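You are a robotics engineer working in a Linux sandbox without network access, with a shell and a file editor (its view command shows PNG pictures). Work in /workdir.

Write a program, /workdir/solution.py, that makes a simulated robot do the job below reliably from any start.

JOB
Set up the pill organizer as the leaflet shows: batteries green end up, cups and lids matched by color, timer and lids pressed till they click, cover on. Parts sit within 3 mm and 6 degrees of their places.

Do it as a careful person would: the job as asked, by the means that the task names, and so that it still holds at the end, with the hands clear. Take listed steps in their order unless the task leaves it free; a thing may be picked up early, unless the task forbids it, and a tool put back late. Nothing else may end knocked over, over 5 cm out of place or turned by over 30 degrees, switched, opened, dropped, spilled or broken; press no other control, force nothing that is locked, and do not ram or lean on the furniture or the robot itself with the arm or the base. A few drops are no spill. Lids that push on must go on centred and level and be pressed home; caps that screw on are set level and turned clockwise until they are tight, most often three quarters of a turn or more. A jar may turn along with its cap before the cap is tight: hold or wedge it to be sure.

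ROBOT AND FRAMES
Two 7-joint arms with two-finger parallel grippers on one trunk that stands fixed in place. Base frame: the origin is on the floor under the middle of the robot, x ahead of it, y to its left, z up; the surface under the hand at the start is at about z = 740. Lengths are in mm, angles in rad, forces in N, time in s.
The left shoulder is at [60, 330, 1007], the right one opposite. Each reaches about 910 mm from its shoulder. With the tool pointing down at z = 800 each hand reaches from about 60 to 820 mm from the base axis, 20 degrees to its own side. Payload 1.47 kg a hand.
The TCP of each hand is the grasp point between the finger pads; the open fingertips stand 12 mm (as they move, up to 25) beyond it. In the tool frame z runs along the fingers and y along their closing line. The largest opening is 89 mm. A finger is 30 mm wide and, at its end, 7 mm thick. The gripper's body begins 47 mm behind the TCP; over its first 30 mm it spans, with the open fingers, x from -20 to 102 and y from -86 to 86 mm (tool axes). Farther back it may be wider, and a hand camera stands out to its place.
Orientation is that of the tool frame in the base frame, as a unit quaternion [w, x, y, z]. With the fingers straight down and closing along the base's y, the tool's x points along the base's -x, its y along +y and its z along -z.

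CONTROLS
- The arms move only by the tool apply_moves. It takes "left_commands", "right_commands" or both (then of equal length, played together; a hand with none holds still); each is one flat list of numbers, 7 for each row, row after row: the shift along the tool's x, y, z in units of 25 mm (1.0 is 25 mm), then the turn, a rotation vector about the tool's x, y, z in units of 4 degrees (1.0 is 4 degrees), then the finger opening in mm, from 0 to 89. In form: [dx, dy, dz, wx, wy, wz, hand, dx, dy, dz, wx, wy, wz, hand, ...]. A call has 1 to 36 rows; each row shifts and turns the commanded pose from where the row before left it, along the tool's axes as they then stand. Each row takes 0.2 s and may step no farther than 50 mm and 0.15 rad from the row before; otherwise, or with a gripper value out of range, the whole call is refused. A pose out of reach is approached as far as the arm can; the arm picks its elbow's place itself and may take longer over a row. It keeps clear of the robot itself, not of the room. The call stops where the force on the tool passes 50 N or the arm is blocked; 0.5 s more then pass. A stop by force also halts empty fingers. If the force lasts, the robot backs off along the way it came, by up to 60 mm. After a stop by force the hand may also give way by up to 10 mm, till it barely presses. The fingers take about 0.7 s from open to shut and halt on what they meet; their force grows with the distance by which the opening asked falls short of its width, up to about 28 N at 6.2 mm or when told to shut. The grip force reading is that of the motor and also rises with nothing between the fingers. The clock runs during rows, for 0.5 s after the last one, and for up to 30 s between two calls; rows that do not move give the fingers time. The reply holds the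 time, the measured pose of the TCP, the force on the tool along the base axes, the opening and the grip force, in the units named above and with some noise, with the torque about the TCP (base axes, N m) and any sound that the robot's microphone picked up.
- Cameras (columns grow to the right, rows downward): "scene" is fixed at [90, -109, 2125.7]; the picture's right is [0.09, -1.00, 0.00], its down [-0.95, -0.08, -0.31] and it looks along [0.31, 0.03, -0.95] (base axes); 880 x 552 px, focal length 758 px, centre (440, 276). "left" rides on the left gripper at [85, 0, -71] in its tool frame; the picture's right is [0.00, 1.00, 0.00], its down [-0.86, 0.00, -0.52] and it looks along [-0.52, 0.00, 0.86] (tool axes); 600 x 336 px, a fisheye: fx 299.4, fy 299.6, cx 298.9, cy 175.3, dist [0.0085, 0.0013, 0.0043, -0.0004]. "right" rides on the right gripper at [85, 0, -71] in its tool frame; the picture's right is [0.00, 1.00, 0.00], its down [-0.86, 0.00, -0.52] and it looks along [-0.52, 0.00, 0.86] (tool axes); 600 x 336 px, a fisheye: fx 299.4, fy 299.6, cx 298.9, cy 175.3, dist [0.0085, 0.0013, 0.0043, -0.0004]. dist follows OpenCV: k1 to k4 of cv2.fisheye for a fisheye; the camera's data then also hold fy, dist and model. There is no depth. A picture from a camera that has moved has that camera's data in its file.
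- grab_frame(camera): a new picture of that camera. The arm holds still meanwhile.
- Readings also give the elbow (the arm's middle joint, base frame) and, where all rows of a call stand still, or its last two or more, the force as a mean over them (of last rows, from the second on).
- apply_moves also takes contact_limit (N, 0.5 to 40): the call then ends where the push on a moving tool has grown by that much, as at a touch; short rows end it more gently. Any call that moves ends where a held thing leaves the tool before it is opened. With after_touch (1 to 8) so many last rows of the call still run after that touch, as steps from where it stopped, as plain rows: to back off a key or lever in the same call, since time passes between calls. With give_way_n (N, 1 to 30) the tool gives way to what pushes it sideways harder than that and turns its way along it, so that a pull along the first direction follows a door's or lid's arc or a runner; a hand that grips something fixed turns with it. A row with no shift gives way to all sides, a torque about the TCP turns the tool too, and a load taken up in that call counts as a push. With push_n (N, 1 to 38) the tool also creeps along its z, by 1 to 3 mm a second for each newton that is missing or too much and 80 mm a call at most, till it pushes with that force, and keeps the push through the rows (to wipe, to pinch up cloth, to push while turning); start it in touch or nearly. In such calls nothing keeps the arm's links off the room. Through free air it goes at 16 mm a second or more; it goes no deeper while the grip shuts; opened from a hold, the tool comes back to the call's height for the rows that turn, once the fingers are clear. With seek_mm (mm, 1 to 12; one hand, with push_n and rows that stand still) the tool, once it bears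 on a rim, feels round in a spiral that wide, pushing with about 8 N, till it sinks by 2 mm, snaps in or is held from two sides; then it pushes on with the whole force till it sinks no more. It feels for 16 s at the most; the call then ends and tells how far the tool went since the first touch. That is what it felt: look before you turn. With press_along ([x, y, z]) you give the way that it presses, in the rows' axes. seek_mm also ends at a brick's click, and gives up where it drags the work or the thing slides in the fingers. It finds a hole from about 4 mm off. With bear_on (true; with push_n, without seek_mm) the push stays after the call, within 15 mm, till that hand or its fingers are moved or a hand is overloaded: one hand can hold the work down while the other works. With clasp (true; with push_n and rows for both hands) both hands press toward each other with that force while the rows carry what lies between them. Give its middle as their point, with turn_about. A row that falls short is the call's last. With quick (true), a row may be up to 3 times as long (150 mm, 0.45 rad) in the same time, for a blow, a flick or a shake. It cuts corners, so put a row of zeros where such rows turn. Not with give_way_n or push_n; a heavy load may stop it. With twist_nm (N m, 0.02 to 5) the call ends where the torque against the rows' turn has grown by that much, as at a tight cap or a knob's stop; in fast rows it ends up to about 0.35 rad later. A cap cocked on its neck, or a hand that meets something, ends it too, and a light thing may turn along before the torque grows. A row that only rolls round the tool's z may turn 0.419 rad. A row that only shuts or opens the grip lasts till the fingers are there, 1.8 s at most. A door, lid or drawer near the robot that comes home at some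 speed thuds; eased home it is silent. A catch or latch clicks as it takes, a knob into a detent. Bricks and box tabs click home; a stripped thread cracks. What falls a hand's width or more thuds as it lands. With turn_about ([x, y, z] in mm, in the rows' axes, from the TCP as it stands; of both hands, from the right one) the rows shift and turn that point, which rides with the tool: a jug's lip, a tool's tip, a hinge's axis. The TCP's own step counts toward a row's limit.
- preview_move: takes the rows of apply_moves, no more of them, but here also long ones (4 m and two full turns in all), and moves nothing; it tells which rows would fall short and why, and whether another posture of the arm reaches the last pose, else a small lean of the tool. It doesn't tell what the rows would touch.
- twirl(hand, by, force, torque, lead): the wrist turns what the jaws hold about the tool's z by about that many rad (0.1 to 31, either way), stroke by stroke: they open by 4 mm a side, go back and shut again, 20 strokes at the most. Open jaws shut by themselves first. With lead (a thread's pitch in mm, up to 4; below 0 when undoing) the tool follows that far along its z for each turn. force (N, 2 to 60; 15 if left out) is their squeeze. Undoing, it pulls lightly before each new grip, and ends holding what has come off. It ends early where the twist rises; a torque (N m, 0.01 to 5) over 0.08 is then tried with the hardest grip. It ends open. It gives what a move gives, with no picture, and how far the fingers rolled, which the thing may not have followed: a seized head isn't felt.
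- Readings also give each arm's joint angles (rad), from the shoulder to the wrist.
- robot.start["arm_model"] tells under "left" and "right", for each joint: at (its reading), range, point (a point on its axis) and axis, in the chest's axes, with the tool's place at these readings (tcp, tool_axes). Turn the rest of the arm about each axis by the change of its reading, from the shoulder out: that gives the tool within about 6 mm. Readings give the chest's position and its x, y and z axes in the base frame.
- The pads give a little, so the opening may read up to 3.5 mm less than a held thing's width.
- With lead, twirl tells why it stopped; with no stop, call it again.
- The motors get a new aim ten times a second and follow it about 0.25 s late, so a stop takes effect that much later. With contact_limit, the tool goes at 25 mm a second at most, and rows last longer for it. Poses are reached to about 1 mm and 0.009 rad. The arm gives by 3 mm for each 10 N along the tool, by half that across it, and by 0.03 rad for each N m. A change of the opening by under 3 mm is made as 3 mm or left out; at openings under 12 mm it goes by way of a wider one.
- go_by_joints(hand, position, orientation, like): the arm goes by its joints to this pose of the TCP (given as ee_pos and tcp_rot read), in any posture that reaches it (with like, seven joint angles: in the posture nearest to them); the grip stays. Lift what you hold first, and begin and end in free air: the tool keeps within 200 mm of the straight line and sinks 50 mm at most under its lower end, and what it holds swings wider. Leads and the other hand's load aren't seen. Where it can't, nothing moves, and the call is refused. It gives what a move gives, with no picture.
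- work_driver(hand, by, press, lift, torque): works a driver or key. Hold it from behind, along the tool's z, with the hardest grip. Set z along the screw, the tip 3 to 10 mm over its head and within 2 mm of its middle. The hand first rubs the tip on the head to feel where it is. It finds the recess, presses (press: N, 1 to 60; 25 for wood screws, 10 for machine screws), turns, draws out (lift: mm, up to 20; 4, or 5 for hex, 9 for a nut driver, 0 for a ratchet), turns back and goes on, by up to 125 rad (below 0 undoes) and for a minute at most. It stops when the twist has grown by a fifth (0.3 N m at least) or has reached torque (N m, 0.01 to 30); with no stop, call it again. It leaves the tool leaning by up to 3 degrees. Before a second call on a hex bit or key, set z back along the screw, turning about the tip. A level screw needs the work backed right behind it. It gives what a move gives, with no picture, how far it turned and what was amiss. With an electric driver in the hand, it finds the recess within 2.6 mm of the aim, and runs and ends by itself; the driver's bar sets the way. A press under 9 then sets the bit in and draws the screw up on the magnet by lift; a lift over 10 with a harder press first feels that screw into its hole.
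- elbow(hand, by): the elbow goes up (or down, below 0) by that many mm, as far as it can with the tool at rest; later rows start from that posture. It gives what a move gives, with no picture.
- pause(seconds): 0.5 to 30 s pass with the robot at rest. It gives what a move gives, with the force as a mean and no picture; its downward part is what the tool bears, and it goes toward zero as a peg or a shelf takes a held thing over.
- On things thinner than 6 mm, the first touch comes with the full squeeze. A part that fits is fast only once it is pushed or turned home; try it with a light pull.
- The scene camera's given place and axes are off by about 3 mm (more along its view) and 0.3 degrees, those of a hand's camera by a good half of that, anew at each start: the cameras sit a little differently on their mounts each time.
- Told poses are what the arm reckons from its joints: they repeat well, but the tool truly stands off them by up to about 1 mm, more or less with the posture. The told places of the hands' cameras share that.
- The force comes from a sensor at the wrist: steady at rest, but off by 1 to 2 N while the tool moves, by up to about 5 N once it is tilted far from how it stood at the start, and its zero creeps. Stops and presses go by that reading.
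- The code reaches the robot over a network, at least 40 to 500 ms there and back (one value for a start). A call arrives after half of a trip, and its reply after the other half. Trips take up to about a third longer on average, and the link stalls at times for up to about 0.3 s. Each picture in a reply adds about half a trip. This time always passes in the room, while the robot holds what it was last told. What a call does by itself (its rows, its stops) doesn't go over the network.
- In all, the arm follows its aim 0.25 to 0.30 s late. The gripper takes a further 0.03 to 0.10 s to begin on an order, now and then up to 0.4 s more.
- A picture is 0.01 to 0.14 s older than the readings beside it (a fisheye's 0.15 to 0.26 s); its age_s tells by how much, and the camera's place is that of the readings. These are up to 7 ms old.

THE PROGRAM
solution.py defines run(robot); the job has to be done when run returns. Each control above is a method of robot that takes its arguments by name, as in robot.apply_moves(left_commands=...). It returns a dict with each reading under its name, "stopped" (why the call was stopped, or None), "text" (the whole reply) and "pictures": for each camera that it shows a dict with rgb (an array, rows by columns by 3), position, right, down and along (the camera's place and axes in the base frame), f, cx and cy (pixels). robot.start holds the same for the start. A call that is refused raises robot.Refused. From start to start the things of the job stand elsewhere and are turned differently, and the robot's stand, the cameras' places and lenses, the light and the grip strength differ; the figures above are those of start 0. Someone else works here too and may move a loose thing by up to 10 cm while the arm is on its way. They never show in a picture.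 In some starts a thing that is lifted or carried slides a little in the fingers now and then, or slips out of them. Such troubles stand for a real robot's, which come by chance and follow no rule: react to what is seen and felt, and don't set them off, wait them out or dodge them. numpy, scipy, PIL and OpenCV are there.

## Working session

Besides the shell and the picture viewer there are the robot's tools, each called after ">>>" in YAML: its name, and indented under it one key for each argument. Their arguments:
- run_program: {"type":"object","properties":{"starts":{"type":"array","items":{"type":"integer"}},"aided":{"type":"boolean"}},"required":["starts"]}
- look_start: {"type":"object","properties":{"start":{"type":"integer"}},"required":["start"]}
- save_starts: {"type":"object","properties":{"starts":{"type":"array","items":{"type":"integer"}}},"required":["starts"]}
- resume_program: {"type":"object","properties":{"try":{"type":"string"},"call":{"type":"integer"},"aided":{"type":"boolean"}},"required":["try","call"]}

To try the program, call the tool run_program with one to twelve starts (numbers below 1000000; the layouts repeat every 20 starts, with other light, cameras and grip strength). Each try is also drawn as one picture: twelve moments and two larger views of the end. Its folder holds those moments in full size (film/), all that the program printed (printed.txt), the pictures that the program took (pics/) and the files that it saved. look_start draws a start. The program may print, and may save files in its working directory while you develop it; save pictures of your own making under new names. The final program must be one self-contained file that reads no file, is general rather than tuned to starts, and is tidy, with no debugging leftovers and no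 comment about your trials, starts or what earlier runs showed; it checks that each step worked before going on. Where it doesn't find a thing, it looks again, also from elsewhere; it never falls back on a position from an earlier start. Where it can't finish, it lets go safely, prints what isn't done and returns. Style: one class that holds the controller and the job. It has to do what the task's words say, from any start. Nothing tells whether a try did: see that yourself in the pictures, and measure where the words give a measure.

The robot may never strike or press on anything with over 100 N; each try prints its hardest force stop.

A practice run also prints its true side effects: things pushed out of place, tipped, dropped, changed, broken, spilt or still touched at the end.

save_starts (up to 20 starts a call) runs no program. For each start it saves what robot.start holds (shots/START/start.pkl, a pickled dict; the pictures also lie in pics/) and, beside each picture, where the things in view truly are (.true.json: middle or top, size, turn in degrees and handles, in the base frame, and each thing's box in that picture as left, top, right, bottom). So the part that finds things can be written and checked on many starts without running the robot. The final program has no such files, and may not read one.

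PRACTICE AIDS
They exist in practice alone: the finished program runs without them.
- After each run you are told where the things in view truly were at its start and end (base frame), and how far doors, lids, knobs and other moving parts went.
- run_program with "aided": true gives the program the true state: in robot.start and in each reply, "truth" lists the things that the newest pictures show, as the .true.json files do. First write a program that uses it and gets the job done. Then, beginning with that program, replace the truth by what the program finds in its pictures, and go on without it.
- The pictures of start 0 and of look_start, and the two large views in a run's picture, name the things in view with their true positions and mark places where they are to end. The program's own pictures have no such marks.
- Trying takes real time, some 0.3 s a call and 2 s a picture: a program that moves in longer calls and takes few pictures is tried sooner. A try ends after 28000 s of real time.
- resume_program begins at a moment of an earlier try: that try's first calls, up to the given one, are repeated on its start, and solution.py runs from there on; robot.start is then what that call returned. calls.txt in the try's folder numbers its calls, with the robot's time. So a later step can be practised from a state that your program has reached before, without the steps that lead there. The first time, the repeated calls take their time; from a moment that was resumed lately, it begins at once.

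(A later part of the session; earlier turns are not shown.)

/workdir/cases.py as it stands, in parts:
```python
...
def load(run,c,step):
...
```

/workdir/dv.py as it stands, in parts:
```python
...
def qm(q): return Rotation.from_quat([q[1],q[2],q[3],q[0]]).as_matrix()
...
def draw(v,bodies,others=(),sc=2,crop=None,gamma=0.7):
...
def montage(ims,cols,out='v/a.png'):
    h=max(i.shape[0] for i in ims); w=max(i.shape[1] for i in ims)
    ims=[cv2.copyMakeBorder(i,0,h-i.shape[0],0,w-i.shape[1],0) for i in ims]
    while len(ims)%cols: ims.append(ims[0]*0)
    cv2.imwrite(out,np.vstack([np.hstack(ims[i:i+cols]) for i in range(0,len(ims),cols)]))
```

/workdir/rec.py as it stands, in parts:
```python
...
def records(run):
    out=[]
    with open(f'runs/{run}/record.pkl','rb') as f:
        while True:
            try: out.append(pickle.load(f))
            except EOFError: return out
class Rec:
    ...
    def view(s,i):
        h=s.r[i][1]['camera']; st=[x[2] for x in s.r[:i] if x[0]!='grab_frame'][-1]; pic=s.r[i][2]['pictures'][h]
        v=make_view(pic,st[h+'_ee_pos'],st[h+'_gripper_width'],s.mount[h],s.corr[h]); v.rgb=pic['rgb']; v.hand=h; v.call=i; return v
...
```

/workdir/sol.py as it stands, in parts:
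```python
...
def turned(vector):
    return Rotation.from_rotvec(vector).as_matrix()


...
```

```bash
cd /workdir; d=runs/021_start4; sed -n 829,852p $d/log.txt | cut -c1-200; sed -n 880,908p $d/log.txt | cut -c1-200; cat > t30.py <<'E'
from rec import *
r=Rec('021_start4')
print([p for p in r.pics if 398<p<430])
cs=[p for p in r.pics if 398<p<425]
ims=[draw(r.view(c),[],crop=((449,54,760),70),sc=3) for c in cs]
montage(ims,5)
E
python3 t30.py
```

```text
1235.8 #388   > plan_rescue (timer0[773.65 -80.35 757.5 ] l180.0 s0.60/356)
1235.8 #388   < plan_rescue (right, [761.47 -84.78 772.08   0.35   0.96], 57.40, timer0[-4.51 -0.   18.97] l55.0 s0.60/356)
1235.8 #388   > rescue (timer0[773.65 -80.35 757.5 ] l180.0 s0.60/356, right, [761.47 -84.78 772.08   0.35   0.96], 57.40, timer0[-4.51 -0.   18.97] l55.0 s0.60/356)
1252.2 #389    . apply r 26  [420.0, -328.5, 1001.6] w 2.1 F [-0.3, -0.8, 0.7] j [-1.9  0.8  2.2  2.3 -0.6  1.4  0.5] ['hardest press of base, trunk or arm so far: 54 N', 'stops so far: 1']
1252.2 #389    > straighten_arm (right)
1256.0 #390     . go_by r 0  [420.2, -329.7, 999.9] w 2.1 F [-0.5, -1.0, 1.1] j [-0.  -0.4  0.   2.3  0.   1.2 -0. ] ['hardest press of base, trunk or arm so far: 54 N', 'stops so far: 1']
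1261.7 #391    . apply r 21  [760.8, -86.0, 835.6] w 57.5 F [0.0, -1.7, 0.6] j [ 0.4  0.8 -0.2  1.8 -0.3 -0.4  0.3] ['hardest press of base, trunk or arm so far: 54 N', 'stops so far: 1']
1261.7 #391    > lower (right, [761.47 -84.78 772.08   0.35   0.96], 3.00)
1267.1 #392     . apply r 22 {'contact_limit': 4.0} [762.5, -84.0, 771.4] w 57.5 F [0.1, -1.9, 0.6] j [ 0.4  1.  -0.2  1.7 -0.2 -0.5  0.3] ['hardest press of base, trunk or arm so far: 54 N', 'stops s
1267.1 #392    < lower -0.68
1268.9 #393    . apply r 1  [762.4, -84.1, 771.5] w 48.3 F [0.1, -1.7, 0.5] j [ 0.4  1.  -0.2  1.7 -0.2 -0.5  0.3] ['hardest press of base, trunk or arm so far: 54 N', 'stops so far: 1']
1271.2 #394    . apply r 7  [762.3, -84.6, 795.9] w 48.3 F [0.1, -1.8, -0.1] j [ 0.4  0.9 -0.2  1.7 -0.2 -0.5  0.3] ['hardest press of base, trunk or arm so far: 54 N', 'stops so far: 1']
1271.2 #394    > put_down (right)
1271.2 #394     > plan_put_down (right)
1271.2 #394     < plan_put_down [449.11  54.55 777.36   1.63  -0.61]
1279.5 #395     . apply r 35  [448.6, 54.2, 798.4] w 48.3 F [-0.5, -1.1, 0.7] j [ 0.6  0.9  0.5  1.3 -0.7  1.6 -0.4] ['hardest press of base, trunk or arm so far: 54 N', 'stops so far: 1']
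1279.5 #395     > lower (right, [449.11  54.55 777.36   1.63  -0.61], 2.00)
1283.3 #396      . apply r 16 {'contact_limit': 4.0} [449.5, 54.5, 775.4] w 48.3 F [-0.6, -0.7, 1.3] j [ 0.6  0.9  0.5  1.3 -0.7  1.6 -0.4] ['hardest press of base, trunk or arm so far: 54 N', 'stops 
1283.3 #396     < lower -1.96
1283.3 #396     > let_go (right, 14)
1284.5 #397      . apply r 1  [449.4, 54.5, 775.4] w 62.3 F [-0.5, -0.9, 1.0] j [ 0.6  0.9  0.5  1.3 -0.7  1.6 -0.4] ['hardest press of base, trunk or arm so far: 54 N', 'stops so far: 1']
1286.4 #398      . apply r 5  [449.4, 54.2, 830.2] w 62.3 F [-0.2, -1.2, 0.6] j [ 0.6  0.9  0.5  1.3 -0.7  1.7 -0.4] ['hardest press of base, trunk or arm so far: 54 N', 'stops so far: 1']
1286.4 #398  !  fit_part RuntimeError('the timer had to be put on a free spot first')
1286.4 #398  TROUBLE the timer had to be put on a free spot first
1333.0 #421   > take_stock ((view, view, view, view, view, view), None)
1333.0 #421   base base[597.02 -64.23 754.  ] l0.0 s0.95/6257 clutter 747
1333.0 #421      timer[448.51  37.63 757.5 ] l0.0 s0.48/930
1333.0 #421      cup2[371.36  -6.55 755.  ] l0.0 s0.98/400
1333.0 #421      cup1[690.56 283.73 755.  ] l0.0 s0.97/287
1333.0 #421      cup6[746.15  13.94 755.  ] l0.0 s0.96/287
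1333.0 #421      cup0[480.54 232.85 755.  ] l0.0 s0.97/256
1333.0 #421      cup3[635.33 196.71 755.  ] l0.0 s0.92/346
1333.0 #421      cup4[515.67 115.36 755.  ] l0.0 s0.91/344
1333.0 #421      cup5[553.99 114.48 755.  ] l0.0 s0.86/372
1333.0 #421      lid4[ 590.92 -231.37  747.  ] l0.0 s0.96/273
1333.0 #421      lid5[ 526.06 -224.44  747.  ] l0.0 s0.96/255
1333.0 #421      lid0[ 431.46 -567.75  747.  ] l0.0 s0.96/202
1333.0 #421      lid6[ 427.28 -323.08  747.  ] l0.0 s0.92/250
1333.0 #421      lid1[ 660.22 -207.86  747.  ] l0.0 s0.87/310
1333.0 #421      lid2[ 391.6  -199.63  747.  ] l0.0 s0.87/285
1333.0 #421      lid3[ 319.28 -416.21  747.  ] l0.0 s0.95/162
1333.0 #421      cover[ 646.96 -391.41  784.  ] l0.0 s0.89/184
1333.0 #421  > fit_part ((timer, 0))
1333.0 #421   > plan_grasp (timer[448.51  37.63 757.5 ] l0.0 s0.48/930, (timer, 0))
1333.0 #421   < plan_grasp (left, [448.31  37.78 781.88  -0.65   0.09])
1333.0 #421   > pick (left, timer[448.51  37.63 757.5 ] l0.0 s0.48/930, [448.31  37.78 781.88  -0.65   0.09])
1345.7 #422    . apply l 23  [449.9, 37.2, 838.5] w 64.9 F [-0.6, 0.2, -0.1] j [-0.2  0.3  0.9  2.2 -0.4  0.7  0.3] ['hardest press of base, trunk or arm so far: 54 N', 'stops so far: 1']
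1345.7 #423    pic 130 left
1345.7 #423    fit timer[448.23  40.73 757.5 ] l0.0 s0.22/122 d [-0.28  3.1   0.  ]
1345.7 #423   !  pick RuntimeError('it is not where it was')
1345.7 #423  !  fit_part RuntimeError('it is not where it was')
1345.7 #423  TROUBLE it is not where it was
1345.7 #423  > recover ((timer, 0), 2)
[404, 406, 408, 410, 414, 416, 418, 420, 423]
```

View /workdir/v/a.png

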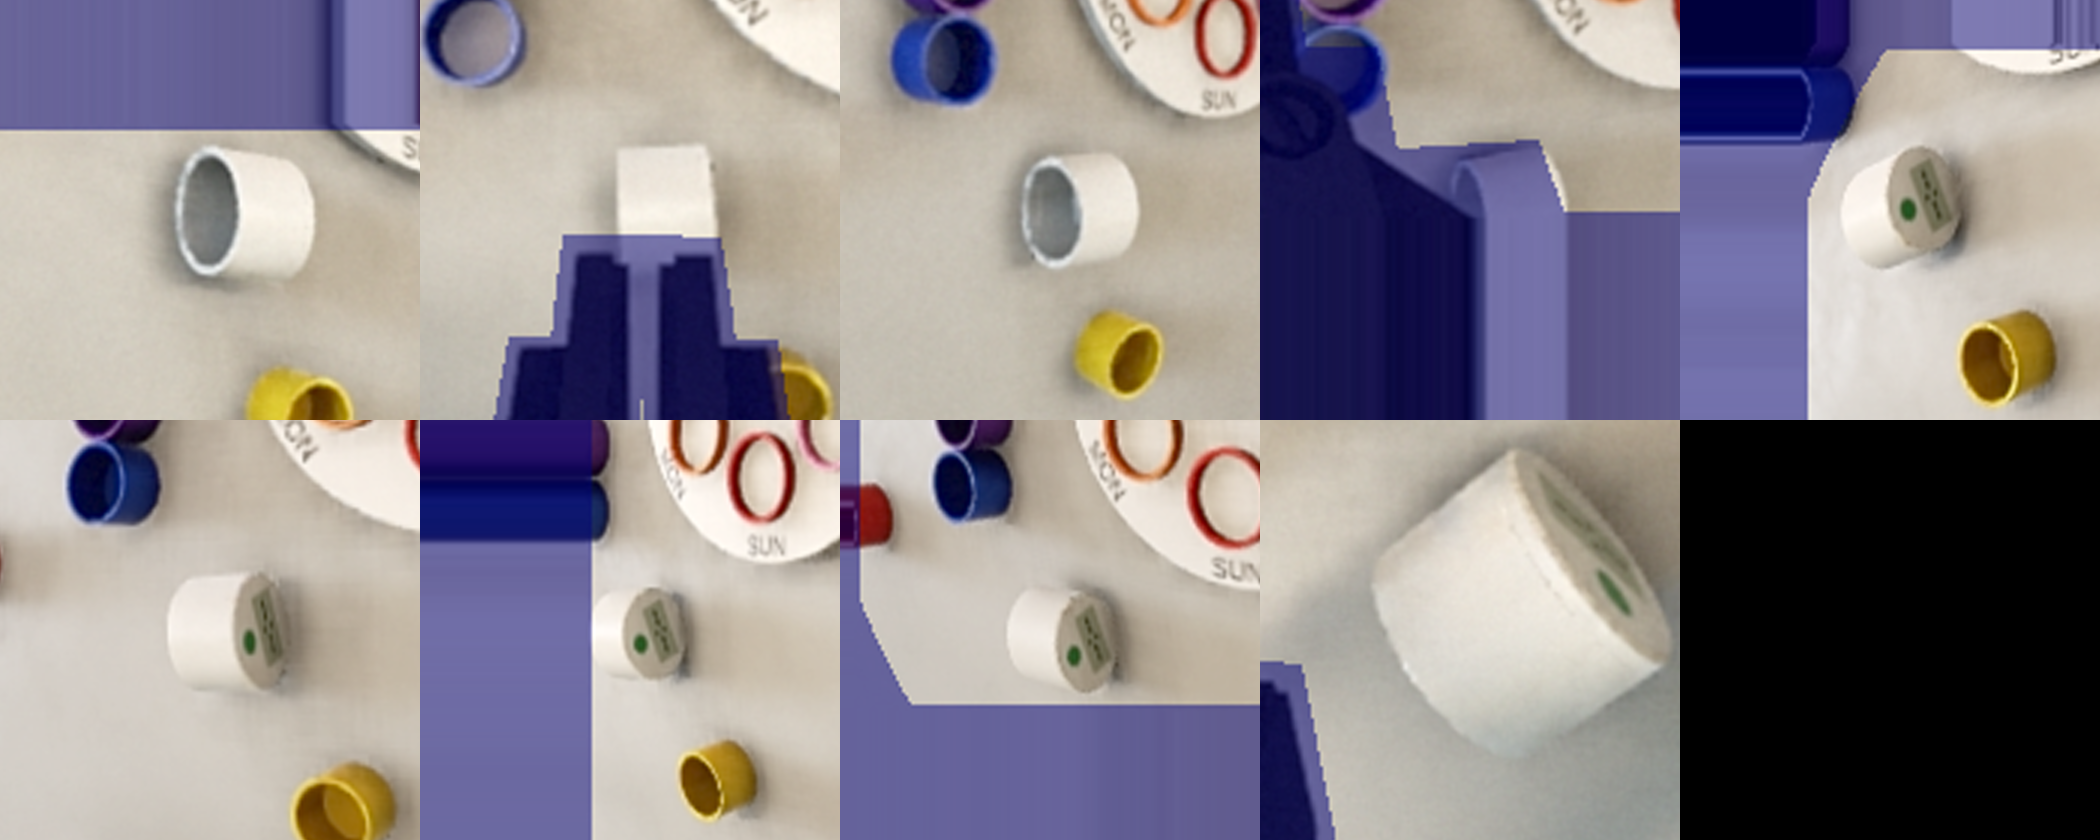

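```bash
cd /workdir; for d in runs/020* runs/021*; do echo $d $(grep -c "hardest press" $d/log.txt) $(grep -o "hardest press[^']*" $d/log.txt | tail -1); done; d=runs/021_start4; n=$(grep -n "hardest press" $d/log.txt | head -1 | cut -d: -f1); sed -n $((n-14)),$((n+6))p $d/log.txt | cut -c1-330
```

```text
runs/020_start20 0
runs/020_start21 0
runs/020_start22 0
runs/020_start23 0
runs/020_start24 0
runs/020_start25 0
runs/020_start26 0
runs/020_start27 0
runs/020_start28 0
runs/020_start29 0
runs/020_start30 0
runs/020_start31 0
runs/021_start11 0
runs/021_start13 159 hardest press of base, trunk or arm so far: 57 N
runs/021_start14 0
runs/021_start15 0
runs/021_start16 0
runs/021_start17 0
runs/021_start18 0
runs/021_start19 0
runs/021_start3 0
runs/021_start4 208 hardest press of base, trunk or arm so far: 54 N
runs/021_start8 0
runs/021_start9 0
 684.7 #218   > plan_rescue (battery1[631.06 101.19 746.48] l90.2 s0.91/320)
 684.7 #218   < plan_rescue (left, [644.45 111.25 769.9    0.64  -0.26], 23.00, battery1[-10.12  -0.    26.95] l104.8 s0.91/320)
 684.7 #218   > rescue (battery1[631.06 101.19 746.48] l90.2 s0.91/320, left, [644.45 111.25 769.9    0.64  -0.26], 23.00, battery1[-10.12  -0.    26.95] l104.8 s0.91/320)
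 700.4 #219    . apply l 11  [644.5, 110.9, 835.0] w 22.8 F [0.0, 0.3, -0.1] j [0.3 0.8 0.  1.3 0.2 1.3 0.9] 
 700.4 #219    > lower (left, [644.45 111.25 769.9    0.64  -0.26], 3.00)
 705.7 #220     . apply l 22 {'contact_limit': 4.0} [644.7, 110.7, 768.8] w 22.8 F [-0.1, 0.3, -0.2] j [0.3 0.9 0.  1.3 0.2 1.1 0.8] 
 705.7 #220    < lower -1.10
 707.0 #221    . apply l 1  [644.6, 110.8, 768.9] w 14.0 F [0.0, 0.5, 0.0] j [0.3 0.9 0.  1.3 0.2 1.1 0.8] 
 709.3 #222    . apply l 7  [644.7, 110.8, 793.8] w 14.0 F [0.1, 0.4, -0.5] j [0.3 0.8 0.  1.3 0.2 1.2 0.8] 
 709.3 #222    > put_down (left)
 709.3 #222     > plan_put_down (left)
 709.3 #222     < plan_put_down [579.11 275.59 782.22  -0.47   1.31]
 746.2 #223     . apply l 30  [579.4, 276.4, 801.6] w 14.0 F [0.8, 2.0, 3.2] j [ 0.3  1.1 -0.5  2.3 -0.5 -1.7  0.3] 
 746.2 #223     > lower (left, [579.11 275.59 782.22  -0.47   1.31], 2.00)
 749.5 #224      . apply l 15 {'contact_limit': 4.0} [579.9, 276.0, 805.1] w 14.0 F [0.7, 2.1, 3.2] j [ 0.3  1.  -0.5  2.3 -0.5 -1.6  0.3] ['the left wrist leant on something, up to 55 N', 'hardest press of base, trunk or arm so far: 54 N', 'stops so far: 1', 'stopped in row 9 (left hand): the arm was blocked (hand on something 
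 749.5 #224     < lower 22.88
 749.5 #224     > let_go (left, 14)
 750.7 #225      . apply l 1  [580.0, 276.0, 805.1] w 28.1 F [0.7, 2.1, 3.5] j [ 0.3  1.  -0.5  2.3 -0.5 -1.6  0.3] ['hardest press of base, trunk or arm so far: 54 N', 'stops so far: 1']
 752.6 #226      . apply l 5  [579.3, 275.7, 859.8] w 28.1 F [0.6, 2.0, 3.4] j [ 0.3  0.8 -0.5  2.4 -0.6 -1.5  0.3] ['hardest press of base, trunk or arm so far: 54 N', 'stops so far: 1']
 752.6 #226  !  fit_part RuntimeError('the battery had to be put on a free spot first')
 752.6 #226  TROUBLE the battery had to be put on a free spot first
```

```bash
cd /workdir; grep -l "leant\|blocked" runs/*/log.txt; grep -h -B2 "leant\|blocked" runs/02*/log.txt runs/01[5-9]*/log.txt | cut -c1-420 | head -40; echo; grep -h -A3 "< plan_put_down" runs/*/log.txt | grep -A3 -E "plan_put_down \[.* 1\.[0-9]+ *\]" | cut -c1-150 | grep -v "> lower" | head -70
```

```text
runs/017_start6/log.txt
runs/018_start5/log.txt
runs/021_start13/log.txt
runs/021_start4/log.txt
 287.7 #89     . apply r 36  [681.2, 152.5, 787.1] w 14.0 F [-0.8, 0.0, -0.1] j [-0.1  1.5  1.1  1.4 -0.2 -0.  -1.2] 
 287.7 #89     > lower (right, [681.23 152.49 767.43   1.2    1.13], 2.00)
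 290.3 #90      . apply r 15 {'contact_limit': 4.0} [685.8, 153.4, 790.1] w 14.0 F [-0.8, 0.0, -0.3] j [-0.1  1.5  1.1  1.4 -0.2 -0.  -1.2] ['the right forearm leant on something, up to 57 N', 'hardest press of base, trunk or arm so far: 57 N', 'stops so far: 1', 'stopped in row 9 (right hand): the arm was blocked (forearm on somethi']
 290.3 #90     < lower 22.67
 290.3 #90     > let_go (right, 14)
 291.5 #91      . apply r 1  [686.2, 153.3, 790.7] w 27.7 F [-0.8, 0.0, 0.0] j [-0.1  1.5  1.1  1.4 -0.2 -0.  -1.2] ['the right forearm leant on something, up to 6 N', 'hardest press of base, trunk or arm so far: 57 N', 'stops so far: 1']
 293.4 #92      . apply r 5  [686.4, 153.0, 842.6] w 27.7 F [-0.8, -0.1, 0.1] j [-0.1  1.4  1.1  1.4 -0.2 -0.  -1.1] ['the right forearm leant on something, up to 7 N', 'hardest press of base, trunk or arm so far: 57 N', 'stops so far: 1']
--
 746.2 #223     . apply l 30  [579.4, 276.4, 801.6] w 14.0 F [0.8, 2.0, 3.2] j [ 0.3  1.1 -0.5  2.3 -0.5 -1.7  0.3] 
 746.2 #223     > lower (left, [579.11 275.59 782.22  -0.47   1.31], 2.00)
 749.5 #224      . apply l 15 {'contact_limit': 4.0} [579.9, 276.0, 805.1] w 14.0 F [0.7, 2.1, 3.2] j [ 0.3  1.  -0.5  2.3 -0.5 -1.6  0.3] ['the left wrist leant on something, up to 55 N', 'hardest press of base, trunk or arm so far: 54 N', 'stops so far: 1', 'stopped in row 9 (left hand): the arm was blocked (hand on something o']
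--
1011.0 #299     . apply l 26  [591.7, 325.3, 796.4] w 14.0 F [0.2, 1.2, 2.2] j [-0.3  0.9  0.3  2.5 -0.  -1.4 -0.3] ['hardest press of base, trunk or arm so far: 54 N', 'stops so far: 1']
1011.0 #299     > lower (left, [592.44 325.21 776.48  -0.01   1.22], 2.00)
1014.3 #300      . apply l 15 {'contact_limit': 4.0} [592.9, 324.8, 777.2] w 14.0 F [0.3, 1.2, 2.7] j [-0.3  1.   0.3  2.4 -0.  -1.4 -0.3] ['the left forearm leant on something, up to 36 N', 'hardest press of base, trunk or arm so far: 54 N', 'stops so far: 1', 'stopped in row 13 (left hand): the force on the tool changed by as muc']
--
 853.2 #305     . apply r 27  [380.8, -87.1, 802.2] w 13.9 F [-1.7, -0.5, 0.1] j [-0.8  1.1  0.6  2.7 -1.2 -0.8 -0.8] 
 853.2 #305     > lower (right, [381.53 -86.83 782.22   1.2    1.31], 2.00)
 854.3 #306      . apply r 15 {'contact_limit': 4.0} [382.2, -86.9, 801.5] w 13.9 F [-1.8, -0.5, -0.3] j [-0.8  1.1  0.6  2.7 -1.2 -0.9 -0.8] ['the right forearm leant on something, up to 12 N', 'stops so far: 1', 'stopped in row 3 (right hand): the arm was blocked (forearm on somethi']
 854.3 #306     < lower 19.28
 854.3 #306     > let_go (right, 14)
 855.8 #307      . apply r 1  [381.6, -86.2, 801.3] w 27.5 F [-1.6, -0.8, -0.1] j [-0.8  1.1  0.6  2.7 -1.2 -0.9 -0.8] ['the right forearm leant on something, up to 16 N', 'stops so far: 1']
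--
 783.2 #115     . apply r 27  [411.5, -242.3, 796.3] w 39.5 F [-0.8, 0.2, -0.1] j [-0.6  0.8  0.   2.6 -1.4 -1.2 -0.4] 
 783.2 #115     > lower (right, [ 411.55 -242.32  776.5     0.97    1.22], 2.00)
 787.1 #116      . apply r 15 {'contact_limit': 4.0} [412.0, -242.7, 791.1] w 39.5 F [-0.5, 0.2, -0.1] j [-0.6  0.9  0.   2.6 -1.4 -1.2 -0.4] ['the right forearm leant on something, up to 73 N', 'hardest press of base, trunk or arm so far: 71 N', 'stops so far: 1', 'stopped in row 12 (right hand): the arm was blocked (forearm on someth']
--
1082.1 #205     . apply l 23  [418.7, -229.7, 796.1] w 39.5 F [-0.4, 0.6, -0.8] j [ 0.2  1.2  0.6  1.8 -1.1 -0.6 -0.1] ['hardest press of base, trunk or arm so far: 71 N', 'stops so far: 1']
1082.1 #205     > lower (left, [ 419.46 -230.07  776.5    -1.53    1.22], 2.00)
1084.1 #206      . apply l 15 {'contact_limit': 4.0} [421.4, -234.0, 799.6] w 39.5 F [-0.6, 0.3, -0.5] j [ 0.2  1.2  0.6  1.8 -1.1 -0.6 -0.1] ['the left forearm leant on something, up to 58 N', 'hardest press of base, trunk or arm so far: 71 N', 'stops so far: 2', 'stopped in row 7 (left hand): the arm was blocked (forearm on somethin']
1084.1 #206     < lower 23.10
1084.1 #206     > let_go (left, 14)
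1085.3 #207      . apply l 1  [421.3, -233.6, 799.6] w 53.2 F [-0.3, 0.5, -0.7] j [ 0.2  1.2  0.6  1.8 -1.1 -0.6 -0.1] ['the left forearm leant on something, up to 9 N', 'hardest press of base, trunk or arm so far: 71 N', 'stops so far: 2']
1087.1 #208      . apply l 5  [421.3, -233.7, 852.6] w 53.2 F [-0.5, 0.5, -0.7] j [ 0.1  1.1  0.7  1.8 -1.1 -0.6  0. ] ['the left forearm leant on something, up to 6 N', 'hardest press of base, trunk or arm so far: 71 N', 'stops so far: 2']
--
1212.8 #245     . apply r 26  [411.2, -257.1, 796.7] w 39.9 F [-0.6, -0.3, 0.6] j [-0.1  0.9 -0.3  2.6 -1.3 -1.6 -0.3] ['hardest press of base, trunk or arm so far: 71 N', 'stops so far: 2']
1212.8 #245     > lower (right, [ 411.07 -256.98  776.5     0.93    1.22], 2.00)
1216.2 #246      . apply r 16 {'contact_limit': 4.0} [412.5, -258.2, 778.3] w 39.9 F [-1.0, 0.4, 0.7] j [-0.5  0.9 -0.1  2.6 -1.4 -1.3 -0.4] ['the right forearm leant on something, up to 54 N', 'hardest press of base, trunk or arm so far: 71 N', 'stops so far: 3', 'stopped in row 13 (right hand): the arm was blocked (forearm on someth']
1216.2 #246     < lower 1.80
1216.2 #246     > let_go (right, 14)

 455.1 #182     < plan_put_down [374.18 142.87 774.27   1.52   1.22]
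 465.7 #183     . apply r 31  [373.2, 142.0, 793.6] w 37.6 F [-2.4, 0.9, 2.9] j [-0.4  1.4  1.1  2.4 -0.4 -0.5 -1.2] 
 469.3 #184      . apply r 15 {'contact_limit': 4.0} [374.7, 143.1, 773.1] w 37.6 F [-2.2, 0.8, 3.6] j [-0.4  1.5  1.   2.3 -0.5 -0.4 -1.2] ['stopped 
--
 880.2 #322     < plan_put_down [ 421.57 -262.66  766.07    0.92    1.13]
 893.1 #323     . apply r 35  [421.6, -262.0, 786.4] w 39.3 F [-2.0, 0.2, 2.2] j [-1.4  1.   0.6  2.7 -1.5 -0.6 -0.4] 
 896.8 #324      . apply r 16 {'contact_limit': 4.0} [421.5, -262.2, 763.8] w 39.3 F [-1.6, -0.4, 2.5] j [-1.4  1.1  0.6  2.6 -1.5 -0.6 -0.5] ['stoppe
--
 552.3 #219     < plan_put_down [ 655.37 -150.08  782.22    0.47    1.31]
 562.0 #220     . apply r 36  [654.8, -149.9, 801.9] w 38.8 F [0.3, -2.1, -3.9] j [ 1.   1.4 -1.   2.1 -0.1 -1.4  1. ] 
 565.6 #221      . apply r 15 {'contact_limit': 4.0} [655.7, -150.0, 772.4] w 38.8 F [0.5, -2.1, -3.9] j [ 1.   1.5 -1.   2.   0.  -1.4  1. ] 
--
 241.7 #89     < plan_put_down [502.27 211.82 767.43   0.35   1.13]
 249.6 #90     . apply r 34  [502.5, 211.6, 823.3] w 14.0 F [0.2, 0.0, 0.1] j [ 1.8  1.3 -0.9  1.7  1.2 -0.3  0.1] 
 251.2 #91     . apply r 5  [502.1, 211.9, 787.4] w 14.0 F [0.0, -0.1, -0.1] j [ 1.8  1.3 -0.8  1.7  1.2 -0.3  0.1] 
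--
1011.5 #379     < plan_put_down [ 355.53 -453.27  768.02   -1.31    1.05]
1020.3 #380     . apply r 33  [355.1, -453.1, 788.9] w 48.1 F [0.2, -0.5, -0.4] j [ 1.2  0.9 -0.7  2.5  2.2 -0.5 -0.2] 
1023.3 #381      . apply r 16 {'contact_limit': 4.0} [355.7, -454.1, 769.3] w 48.1 F [0.4, -1.0, 0.5] j [ 1.2  1.  -0.6  2.5  2.2 -0.5 -0.1] ['stopped
--
 363.2 #128     < plan_put_down [591.03 181.63 782.22  -1.18   1.31]
 372.3 #129     . apply l 27  [591.3, 181.9, 802.4] w 13.9 F [-0.2, -4.0, -5.9] j [-1.1  1.1  1.1  2.1  1.1  0.5 -2.6] 
 373.6 #130      . apply l 16 {'contact_limit': 4.0} [591.1, 181.2, 801.5] w 13.9 F [0.3, -4.2, -5.2] j [-1.1  1.1  1.1  2.1  1.1  0.5 -2.6] ['stopped
--
 844.9 #304     < plan_put_down [381.53 -86.83 782.22   1.2    1.31]
 853.2 #305     . apply r 27  [380.8, -87.1, 802.2] w 13.9 F [-1.7, -0.5, 0.1] j [-0.8  1.1  0.6  2.7 -1.2 -0.8 -0.8] 
 854.3 #306      . apply r 15 {'contact_limit': 4.0} [382.2, -86.9, 801.5] w 13.9 F [-1.8, -0.5, -0.3] j [-0.8  1.1  0.6  2.7 -1.2 -0.9 -0.8] ['the ri
--
 649.7 #74     < plan_put_down [ 424.78 -234.09  776.5    -0.82    1.22]
 655.1 #75     . apply l 22  [424.8, -234.7, 796.2] w 39.9 F [-0.2, 1.0, -0.5] j [ 1.7  1.2 -0.7  2.   0.2 -0.9  0.7] 
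 658.6 #76      . apply l 15 {'contact_limit': 4.0} [425.5, -234.0, 776.0] w 39.9 F [-0.1, 0.6, 0.3] j [ 1.7  1.2 -0.7  2.   0.3 -0.9  0.7] ['stopped 
--
 776.0 #114     < plan_put_down [ 411.55 -242.32  776.5     0.97    1.22]
 783.2 #115     . apply r 27  [411.5, -242.3, 796.3] w 39.5 F [-0.8, 0.2, -0.1] j [-0.6  0.8  0.   2.6 -1.4 -1.2 -0.4] 
 787.1 #116      . apply r 15 {'contact_limit': 4.0} [412.0, -242.7, 791.1] w 39.5 F [-0.5, 0.2, -0.1] j [-0.6  0.9  0.   2.6 -1.4 -1.2 -0.4] ['the ri
--
 932.8 #159     < plan_put_down [ 411.55 -242.32  776.5     0.97    1.22]
 939.4 #160     . apply r 24  [411.3, -241.4, 796.3] w 39.5 F [-0.6, 0.1, 0.2] j [ 1.2 -1.5 -2.3  2.8 -1.2  0.  -1.1] ['hardest press of base, trunk o
 942.8 #161      . apply r 15 {'contact_limit': 4.0} [412.1, -242.7, 775.5] w 39.5 F [-0.3, -0.2, 1.2] j [ 1.2 -1.5 -2.4  2.8 -1.2  0.  -1.1] ['hardes
--
1076.5 #204     < plan_put_down [ 419.46 -230.07  776.5    -1.53    1.22]
1082.1 #205     . apply l 23  [418.7, -229.7, 796.1] w 39.5 F [-0.4, 0.6, -0.8] j [ 0.2  1.2  0.6  1.8 -1.1 -0.6 -0.1] ['hardest press of base, trunk 
1084.1 #206      . apply l 15 {'contact_limit': 4.0} [421.4, -234.0, 799.6] w 39.5 F [-0.6, 0.3, -0.5] j [ 0.2  1.2  0.6  1.8 -1.1 -0.6 -0.1] ['the le
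--
1206.3 #244     < plan_put_down [ 411.07 -256.98  776.5     0.93    1.22]
1212.8 #245     . apply r 26  [411.2, -257.1, 796.7] w 39.9 F [-0.6, -0.3, 0.6] j [-0.1  0.9 -0.3  2.6 -1.3 -1.6 -0.3] ['hardest press of base, trunk 
1216.2 #246      . apply r 16 {'contact_limit': 4.0} [412.5, -258.2, 778.3] w 39.9 F [-1.0, 0.4, 0.7] j [-0.5  0.9 -0.1  2.6 -1.4 -1.3 -0.4] ['the rig
--
1354.3 #289     < plan_put_down [ 411.55 -242.32  776.5     0.97    1.22]
1360.0 #290     . apply r 22  [411.3, -241.8, 797.3] w 39.2 F [-0.3, -0.1, 0.2] j [ 0.3  0.3 -0.6  2.8  1.8  1.3 -3. ] ['hardest press of base, trunk 
1363.4 #291      . apply r 16 {'contact_limit': 4.0} [412.0, -242.9, 776.0] w 39.2 F [-0.6, -0.5, 0.7] j [ 0.2  0.4 -0.6  2.8  1.9  1.4 -3. ] ['hardes
--
 648.5 #73     < plan_put_down [ 395.26 -203.98  766.07    1.1     1.13]
 657.7 #74     . apply r 34  [395.4, -203.9, 786.9] w 39.5 F [-0.5, 0.1, 0.2] j [-0.1  0.8 -0.3  2.6 -1.3 -1.4 -0.3] 
 661.4 #75      . apply r 16 {'contact_limit': 4.0} [395.2, -204.7, 763.3] w 39.5 F [-0.4, 0.0, 0.9] j [-0.2  0.9 -0.2  2.6 -1.3 -1.4 -0.3] ['stopped 
--
 284.1 #101     < plan_put_down [636.7  162.38 782.22  -0.1    1.31]
 294.5 #102     . apply l 33  [637.3, 162.6, 802.4] w 14.0 F [-2.3, -2.4, -0.5] j [ 1.5  1.8 -1.2  2.3  0.1 -1.   1.6] 
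 298.1 #103      . apply l 16 {'contact_limit': 4.0} [637.0, 162.1, 782.5] w 14.0 F [-2.1, -2.7, 0.8] j [ 1.5  1.8 -1.2  2.3  0.2 -1.   1.5] ['stopped
--
 255.9 #85     < plan_put_down [420.97 103.74 782.22  -0.93   1.31]
 292.3 #86     . apply l 28  [421.1, 103.7, 802.9] w 14.0 F [0.6, 0.2, 0.4] j [ 0.4  0.3 -0.2  2.8  2.4  1.3 -3.1] 
 295.5 #87      . apply l 16 {'contact_limit': 4.0} [421.5, 103.4, 784.3] w 14.0 F [0.1, 0.3, 1.2] j [ 0.5  0.4 -0.3  2.8  2.5  1.4 -3.1] ['stopped in
--
 660.5 #218     < plan_put_down [380.06 121.21 782.22  -1.13   1.31]
 685.9 #219     . apply l 3  [456.7, 175.8, 819.2] w 14.0 F [0.0, -0.2, 0.3] j [0.1 0.1 0.1 2.4 0.4 0.7 1.1] 
 694.8 #220     . apply l 32  [380.1, 121.2, 818.8] w 14.0 F [0.0, 0.0, 0.3] j [ 1.7  1.1 -1.2  3.   2.7  2.  -2.4] 
 696.6 #221     . apply l 5  [380.1, 121.0, 803.4] w 14.0 F [-0.5, 0.3, 0.3] j [ 1.6  1.1 -1.2  2.9  2.7  2.1 -2.5] 
--
 279.0 #88     < plan_put_down [681.23 152.49 767.43   1.2    1.13]
```

```bash
cd /workdir; python3 - <<'E'
import pickle,numpy as np
np.set_printoptions(suppress=True,precision=2,linewidth=200)
s=pickle.load(open('shots/0/start.pkl','rb'))
for k,v in s['arm_model']['left'].items(): print(k,np.array(v))
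E
ls runs/021_start4 runs/021_start4/film
```

```text
at [ 1.56 -0.5  -1.13  2.07 -0.47  1.33 -2.54]
range [[-3.05  3.05]
 [-2.02  2.06]
 [-3.05  3.05]
 [-0.05  3.16]
 [-3.05  3.05]
 [-1.66  3.11]
 [-3.05  3.05]]
point [[ 60.  330.    0. ]
 [ 60.  330.    0. ]
 [ 59.1 471.6 256.5]
 [106.7 452.5 267.2]
 [414.2 283.4 253.9]
 [414.2 283.4 253.9]
 [477.  240.3 157.1]]
axis [[ 0.    0.   -1.  ]
 [ 1.    0.01  0.  ]
 [ 0.   -0.48 -0.88]
 [ 0.42  0.8  -0.44]
 [-0.8   0.55  0.24]
 [ 0.57  0.82  0.  ]
 [-0.   -0.    1.  ]]
slides [False False False False False False False]
tcp [477.3 240.4   7.3]
tool_axes [[-1.  0. -0.]
 [ 0.  1.  0.]
 [ 0.  0. -1.]]
runs/021_start4:
calls.txt
film
film.png
log.txt
pics
printed.txt
record.pkl
solution.py

runs/021_start4/film:
00_0s.png
01_37s.png
02_85s.png
03_157s.png
04_248s.png
05_389s.png
06_484s.png
07_706s.png
08_980s.png
09_1214s.png
10_1419s.png
11_1585s.png
```

```bash
cd /workdir; cat > t31.py <<'E'
from rec import *
import sys
def fk(start,h,q):
    m=start['arm_model'][h]; pts=np.array(m['point'],float); ax=np.array(m['axis'],float); tcp=np.array(m['tcp'],float)
    d=np.array(q)-m['at']; pts=np.vstack([pts,tcp]); ax=np.vstack([ax,[0,0,1]])
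    for i in range(7):
        R=turned(ax[i]/np.linalg.norm(ax[i])*d[i]); pts[i+1:]=(pts[i+1:]-pts[i])@R.T+pts[i]; ax[i+1:]=ax[i+1:]@R.T
    C=np.array(start['chest axes'],float)
    return start['chest position']+pts@C, ax@C
if __name__=='__main__':
  for run in sys.argv[1:]:
    r=records(run); low=[]
    for i,(n,k,o) in enumerate(r):
        if n not in('apply_moves',): continue
        h='left' if 'left_commands' in k else 'right'
        P,A=fk(r[0][2],h,o[h+'_joint angles']); R=qm(o[h+'_tcp_rot']); t=np.degrees(np.arctan2(R[2,0],-R[2,2]))
        le=[l for l in o['text'].split('\n') if 'leant' in l]
        if le or P[4,2]<835: low.append((P[4,2],i,'%s %s #%d tcp %s tilt %.0f W %s Wtool %s elbow %s ax6 %s q6 %.1f %s'%(run,h,i,np.round(o[h+'_ee_pos']),t,np.round(P[4]),np.round((P[4]-o[h+'_ee_pos'])@R),np.round(P[3]),np.round(A[5],1),o[h+'_joint angles'][5],le),bool(le)))
    last=-9
    for z,i,s,le in low:
        if le and i>last+2: print('LEANT',s); last=i
    for z,i,s,le in sorted(low)[:2]:
        if not le: print('  free',s)
E
python3 t31.py $(ls runs | grep -E "^0(1[6-9]|2)") 2>&1 | cut -c1-260
```

```text
  free 017_start1 right #324 tcp [ 422. -262.  764.] tilt 65 W [ 240. -440.  808.] Wtool [ -66.  -36. -247.] elbow [ 146. -597. 1108.] ax6 [-0.6  0.7  0.4] q6 -0.6 []
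  free 017_start1 right #325 tcp [ 422. -262.  764.] tilt 65 W [ 240. -440.  808.] Wtool [ -66.  -36. -247.] elbow [ 146. -597. 1108.] ax6 [-0.6  0.7  0.4] q6 -0.6 []
  free 017_start12 right #221 tcp [ 656. -150.  772.] tilt 75 W [ 464. -321.  797.] Wtool [ -40.   65. -247.] elbow [ 263. -113.  997.] ax6 [-0.4  0.4 -0.8] q6 -1.4 []
  free 017_start12 right #222 tcp [ 656. -150.  772.] tilt 75 W [ 464. -321.  797.] Wtool [ -40.   65. -247.] elbow [ 263. -113.  997.] ax6 [-0.4  0.4 -0.8] q6 -1.4 []
  free 017_start3 right #92 tcp [502. 212. 768.] tilt 65 W [266. 114. 804.] Wtool [ -75.   11. -247.] elbow [  35.  -34. 1023.] ax6 [-0.4  0.9 -0.1] q6 -0.3 []
  free 017_start3 right #93 tcp [502. 212. 768.] tilt 65 W [267. 114. 804.] Wtool [ -74.   11. -247.] elbow [  36.  -34. 1024.] ax6 [-0.4  0.9 -0.1] q6 -0.3 []
LEANT 017_start6 right #306 tcp [382. -87. 802.] tilt 75 W [ 241. -302.  811.] Wtool [ -55.  -53. -246.] elbow [ 280. -513. 1090.] ax6 [-0.6  0.4  0.7] q6 -0.9 ['the right forearm leant on something, up to 12 N']
LEANT 018_start5 right #116 tcp [ 412. -243.  791.] tilt 70 W [ 243. -438.  809.] Wtool [ -71.  -29. -247.] elbow [ 277. -469. 1157.] ax6 [-0.7  0.6  0.3] q6 -1.2 ['the right forearm leant on something, up to 73 N']
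LEANT 018_start5 left #206 tcp [ 421. -234.  800.] tilt 71 W [405.  23. 808.] Wtool [ -76.    6. -247.] elbow [ 337.  243. 1073.] ax6 [ 1.   0.1 -0.1] q6 -0.6 ['the left forearm leant on something, up to 58 N']
LEANT 018_start5 right #246 tcp [ 412. -258.  778.] tilt 70 W [ 238. -447.  796.] Wtool [ -71.  -29. -247.] elbow [ 293. -455. 1143.] ax6 [-0.7  0.7  0.3] q6 -1.3 ['the right forearm leant on something, up to 54 N']
  free 019_start5 right #75 tcp [ 395. -205.  763.] tilt 65 W [ 255. -419.  801.] Wtool [ -72.  -25. -247.] elbow [ 318. -385. 1145.] ax6 [-0.8  0.6  0.3] q6 -1.4 []
  free 019_start5 right #76 tcp [ 395. -205.  763.] tilt 65 W [ 255. -419.  801.] Wtool [ -72.  -25. -247.] elbow [ 318. -385. 1145.] ax6 [-0.8  0.6  0.3] q6 -1.4 []
LEANT 021_start13 right #90 tcp [686. 153. 790.] tilt 66 W [532. -40. 866.] Wtool [ -25.  -72. -246.] elbow [ 357. -314.  998.] ax6 [-0.2  0.5  0.9] q6 -0.0 ['the right forearm leant on something, up to 57 N']
  free 021_start13 left #134 tcp [683. 286. 782.] tilt 75 W [459. 413. 809.] Wtool [ -38.  -66. -247.] elbow [305. 161. 999.] ax6 [0.3 0.4 0.8] q6 -1.4 []
  free 021_start13 left #135 tcp [683. 286. 782.] tilt 75 W [459. 413. 809.] Wtool [ -38.  -66. -247.] elbow [305. 161. 999.] ax6 [0.3 0.4 0.8] q6 -1.4 []
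  free 021_start15 right #295 tcp [ 618. -327.  766.] tilt 60 W [ 387. -417.  834.] Wtool [ -63.  -41. -247.] elbow [ 227. -550. 1118.] ax6 [-0.2  0.9  0.5] q6 -0.6 []
  free 021_start15 right #294 tcp [ 619. -327.  766.] tilt 60 W [ 387. -418.  835.] Wtool [ -64.  -41. -247.] elbow [ 227. -550. 1118.] ax6 [-0.2  0.9  0.5] q6 -0.6 []
LEANT 021_start4 left #224 tcp [580. 276. 805.] tilt 75 W [362. 415. 799.] Wtool [ -71.  -25. -247.] elbow [ 329.  264. 1115.] ax6 [0.5 0.8 0.3] q6 -1.6 ['the left wrist leant on something, up to 55 N']
LEANT 021_start4 left #300 tcp [593. 325. 777.] tilt 70 W [336. 305. 793.] Wtool [ -73.   21. -247.] elbow [ 322.  395. 1132.] ax6 [-0.1  1.  -0.3] q6 -1.4 ['the left forearm leant on something, up to 36 N']
  free 021_start4 left #301 tcp [593. 326. 777.] tilt 70 W [335. 308. 793.] Wtool [ -73.   20. -247.] elbow [ 321.  397. 1132.] ax6 [-0.1  1.  -0.3] q6 -1.4 []
```

```bash
cd /workdir; cat t29.py; ls snaps; cp -r src src_v2; python3 - <<'E'
from t31 import *
for s in range(20,32):
    run='020_start%d'%s; r=records(run); zs=[]
    for i,(n,k,o) in enumerate(r):
        if n!='apply_moves': continue
        h='left' if 'left_commands' in k else 'right'
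        P,A=fk(r[0][2],h,o[h+'_joint angles']); R=qm(o[h+'_tcp_rot']); zs.append((P[4,2],np.degrees(np.arctan2(R[2,0],-R[2,2])),i))
    print(run,np.round(min(zs)), 'tilt max',round(max(z[1] for z in zs)))
E
```

```text
# re-run take_stock on all recorded surveys, compare with logged
from rec import *
import os,sys
from multiprocessing import Pool
def job(run):
    R=Rec(run); out=[]
    for k,m in enumerate(re.finditer(r'#(\d+)\s+> take_stock \(\(.*?\), ?(.*?)\)\n|#(\d+)\s+> take_stock',R.log)):
        c=int(m[1] or m[3]); ids=[p for p in R.pics if p<=c][-(14 if k==0 else 8):]; vs=[R.view(i) for i in ids]
        done=re.findall(r'> inspect \(\w+, \((\w+), (\d)\)\)',R.log[:m.start()]); seated=list(dict.fromkeys((a,int(b)) for a,b in done))
        class Rb: start=R.start
        j=OrganizerJob(Rb); j.seated=seated
        if k==0: base=find_base(vs,[]); bar=[find_leaflet(vs,base),find_wall(vs,base)]
        j.barriers=bar; t=time.time(); j.take_stock(vs)
        need=[s for s in STEPS if s not in seated]
        miss=[s for s in need if not any(suits(p,s) for p in j.loose)]
        out.append('%s:%d/%d%s min%.2f %.0fs'%(c,len(j.loose),len(need),miss or '',min([p.score for p in j.loose] or [1]),time.time()-t))
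    print(run,out,flush=True)
if __name__=='__main__': Pool(2).map(job,sys.argv[1:],1)
011_start2_161.pkl
020_start20 [1016.    0.  306.] tilt max 40
020_start21 [1008.    5.  229.] tilt max 40
020_start22 [987.  20. 191.] tilt max 40
020_start23 [1009.    5.  260.] tilt max 40
020_start24 [936.  35. 225.] tilt max 40
020_start25 [1009.   20.   45.] tilt max 40
020_start26 [842.  75. 103.] tilt max 75
020_start27 [1015.    0.  309.] tilt max 40
020_start28 [963.  25. 258.] tilt max 40
020_start29 [1015.    0.  262.] tilt max 40
020_start30 [944.  35.  77.] tilt max 40
020_start31 [999.  10. 336.] tilt max 40
```

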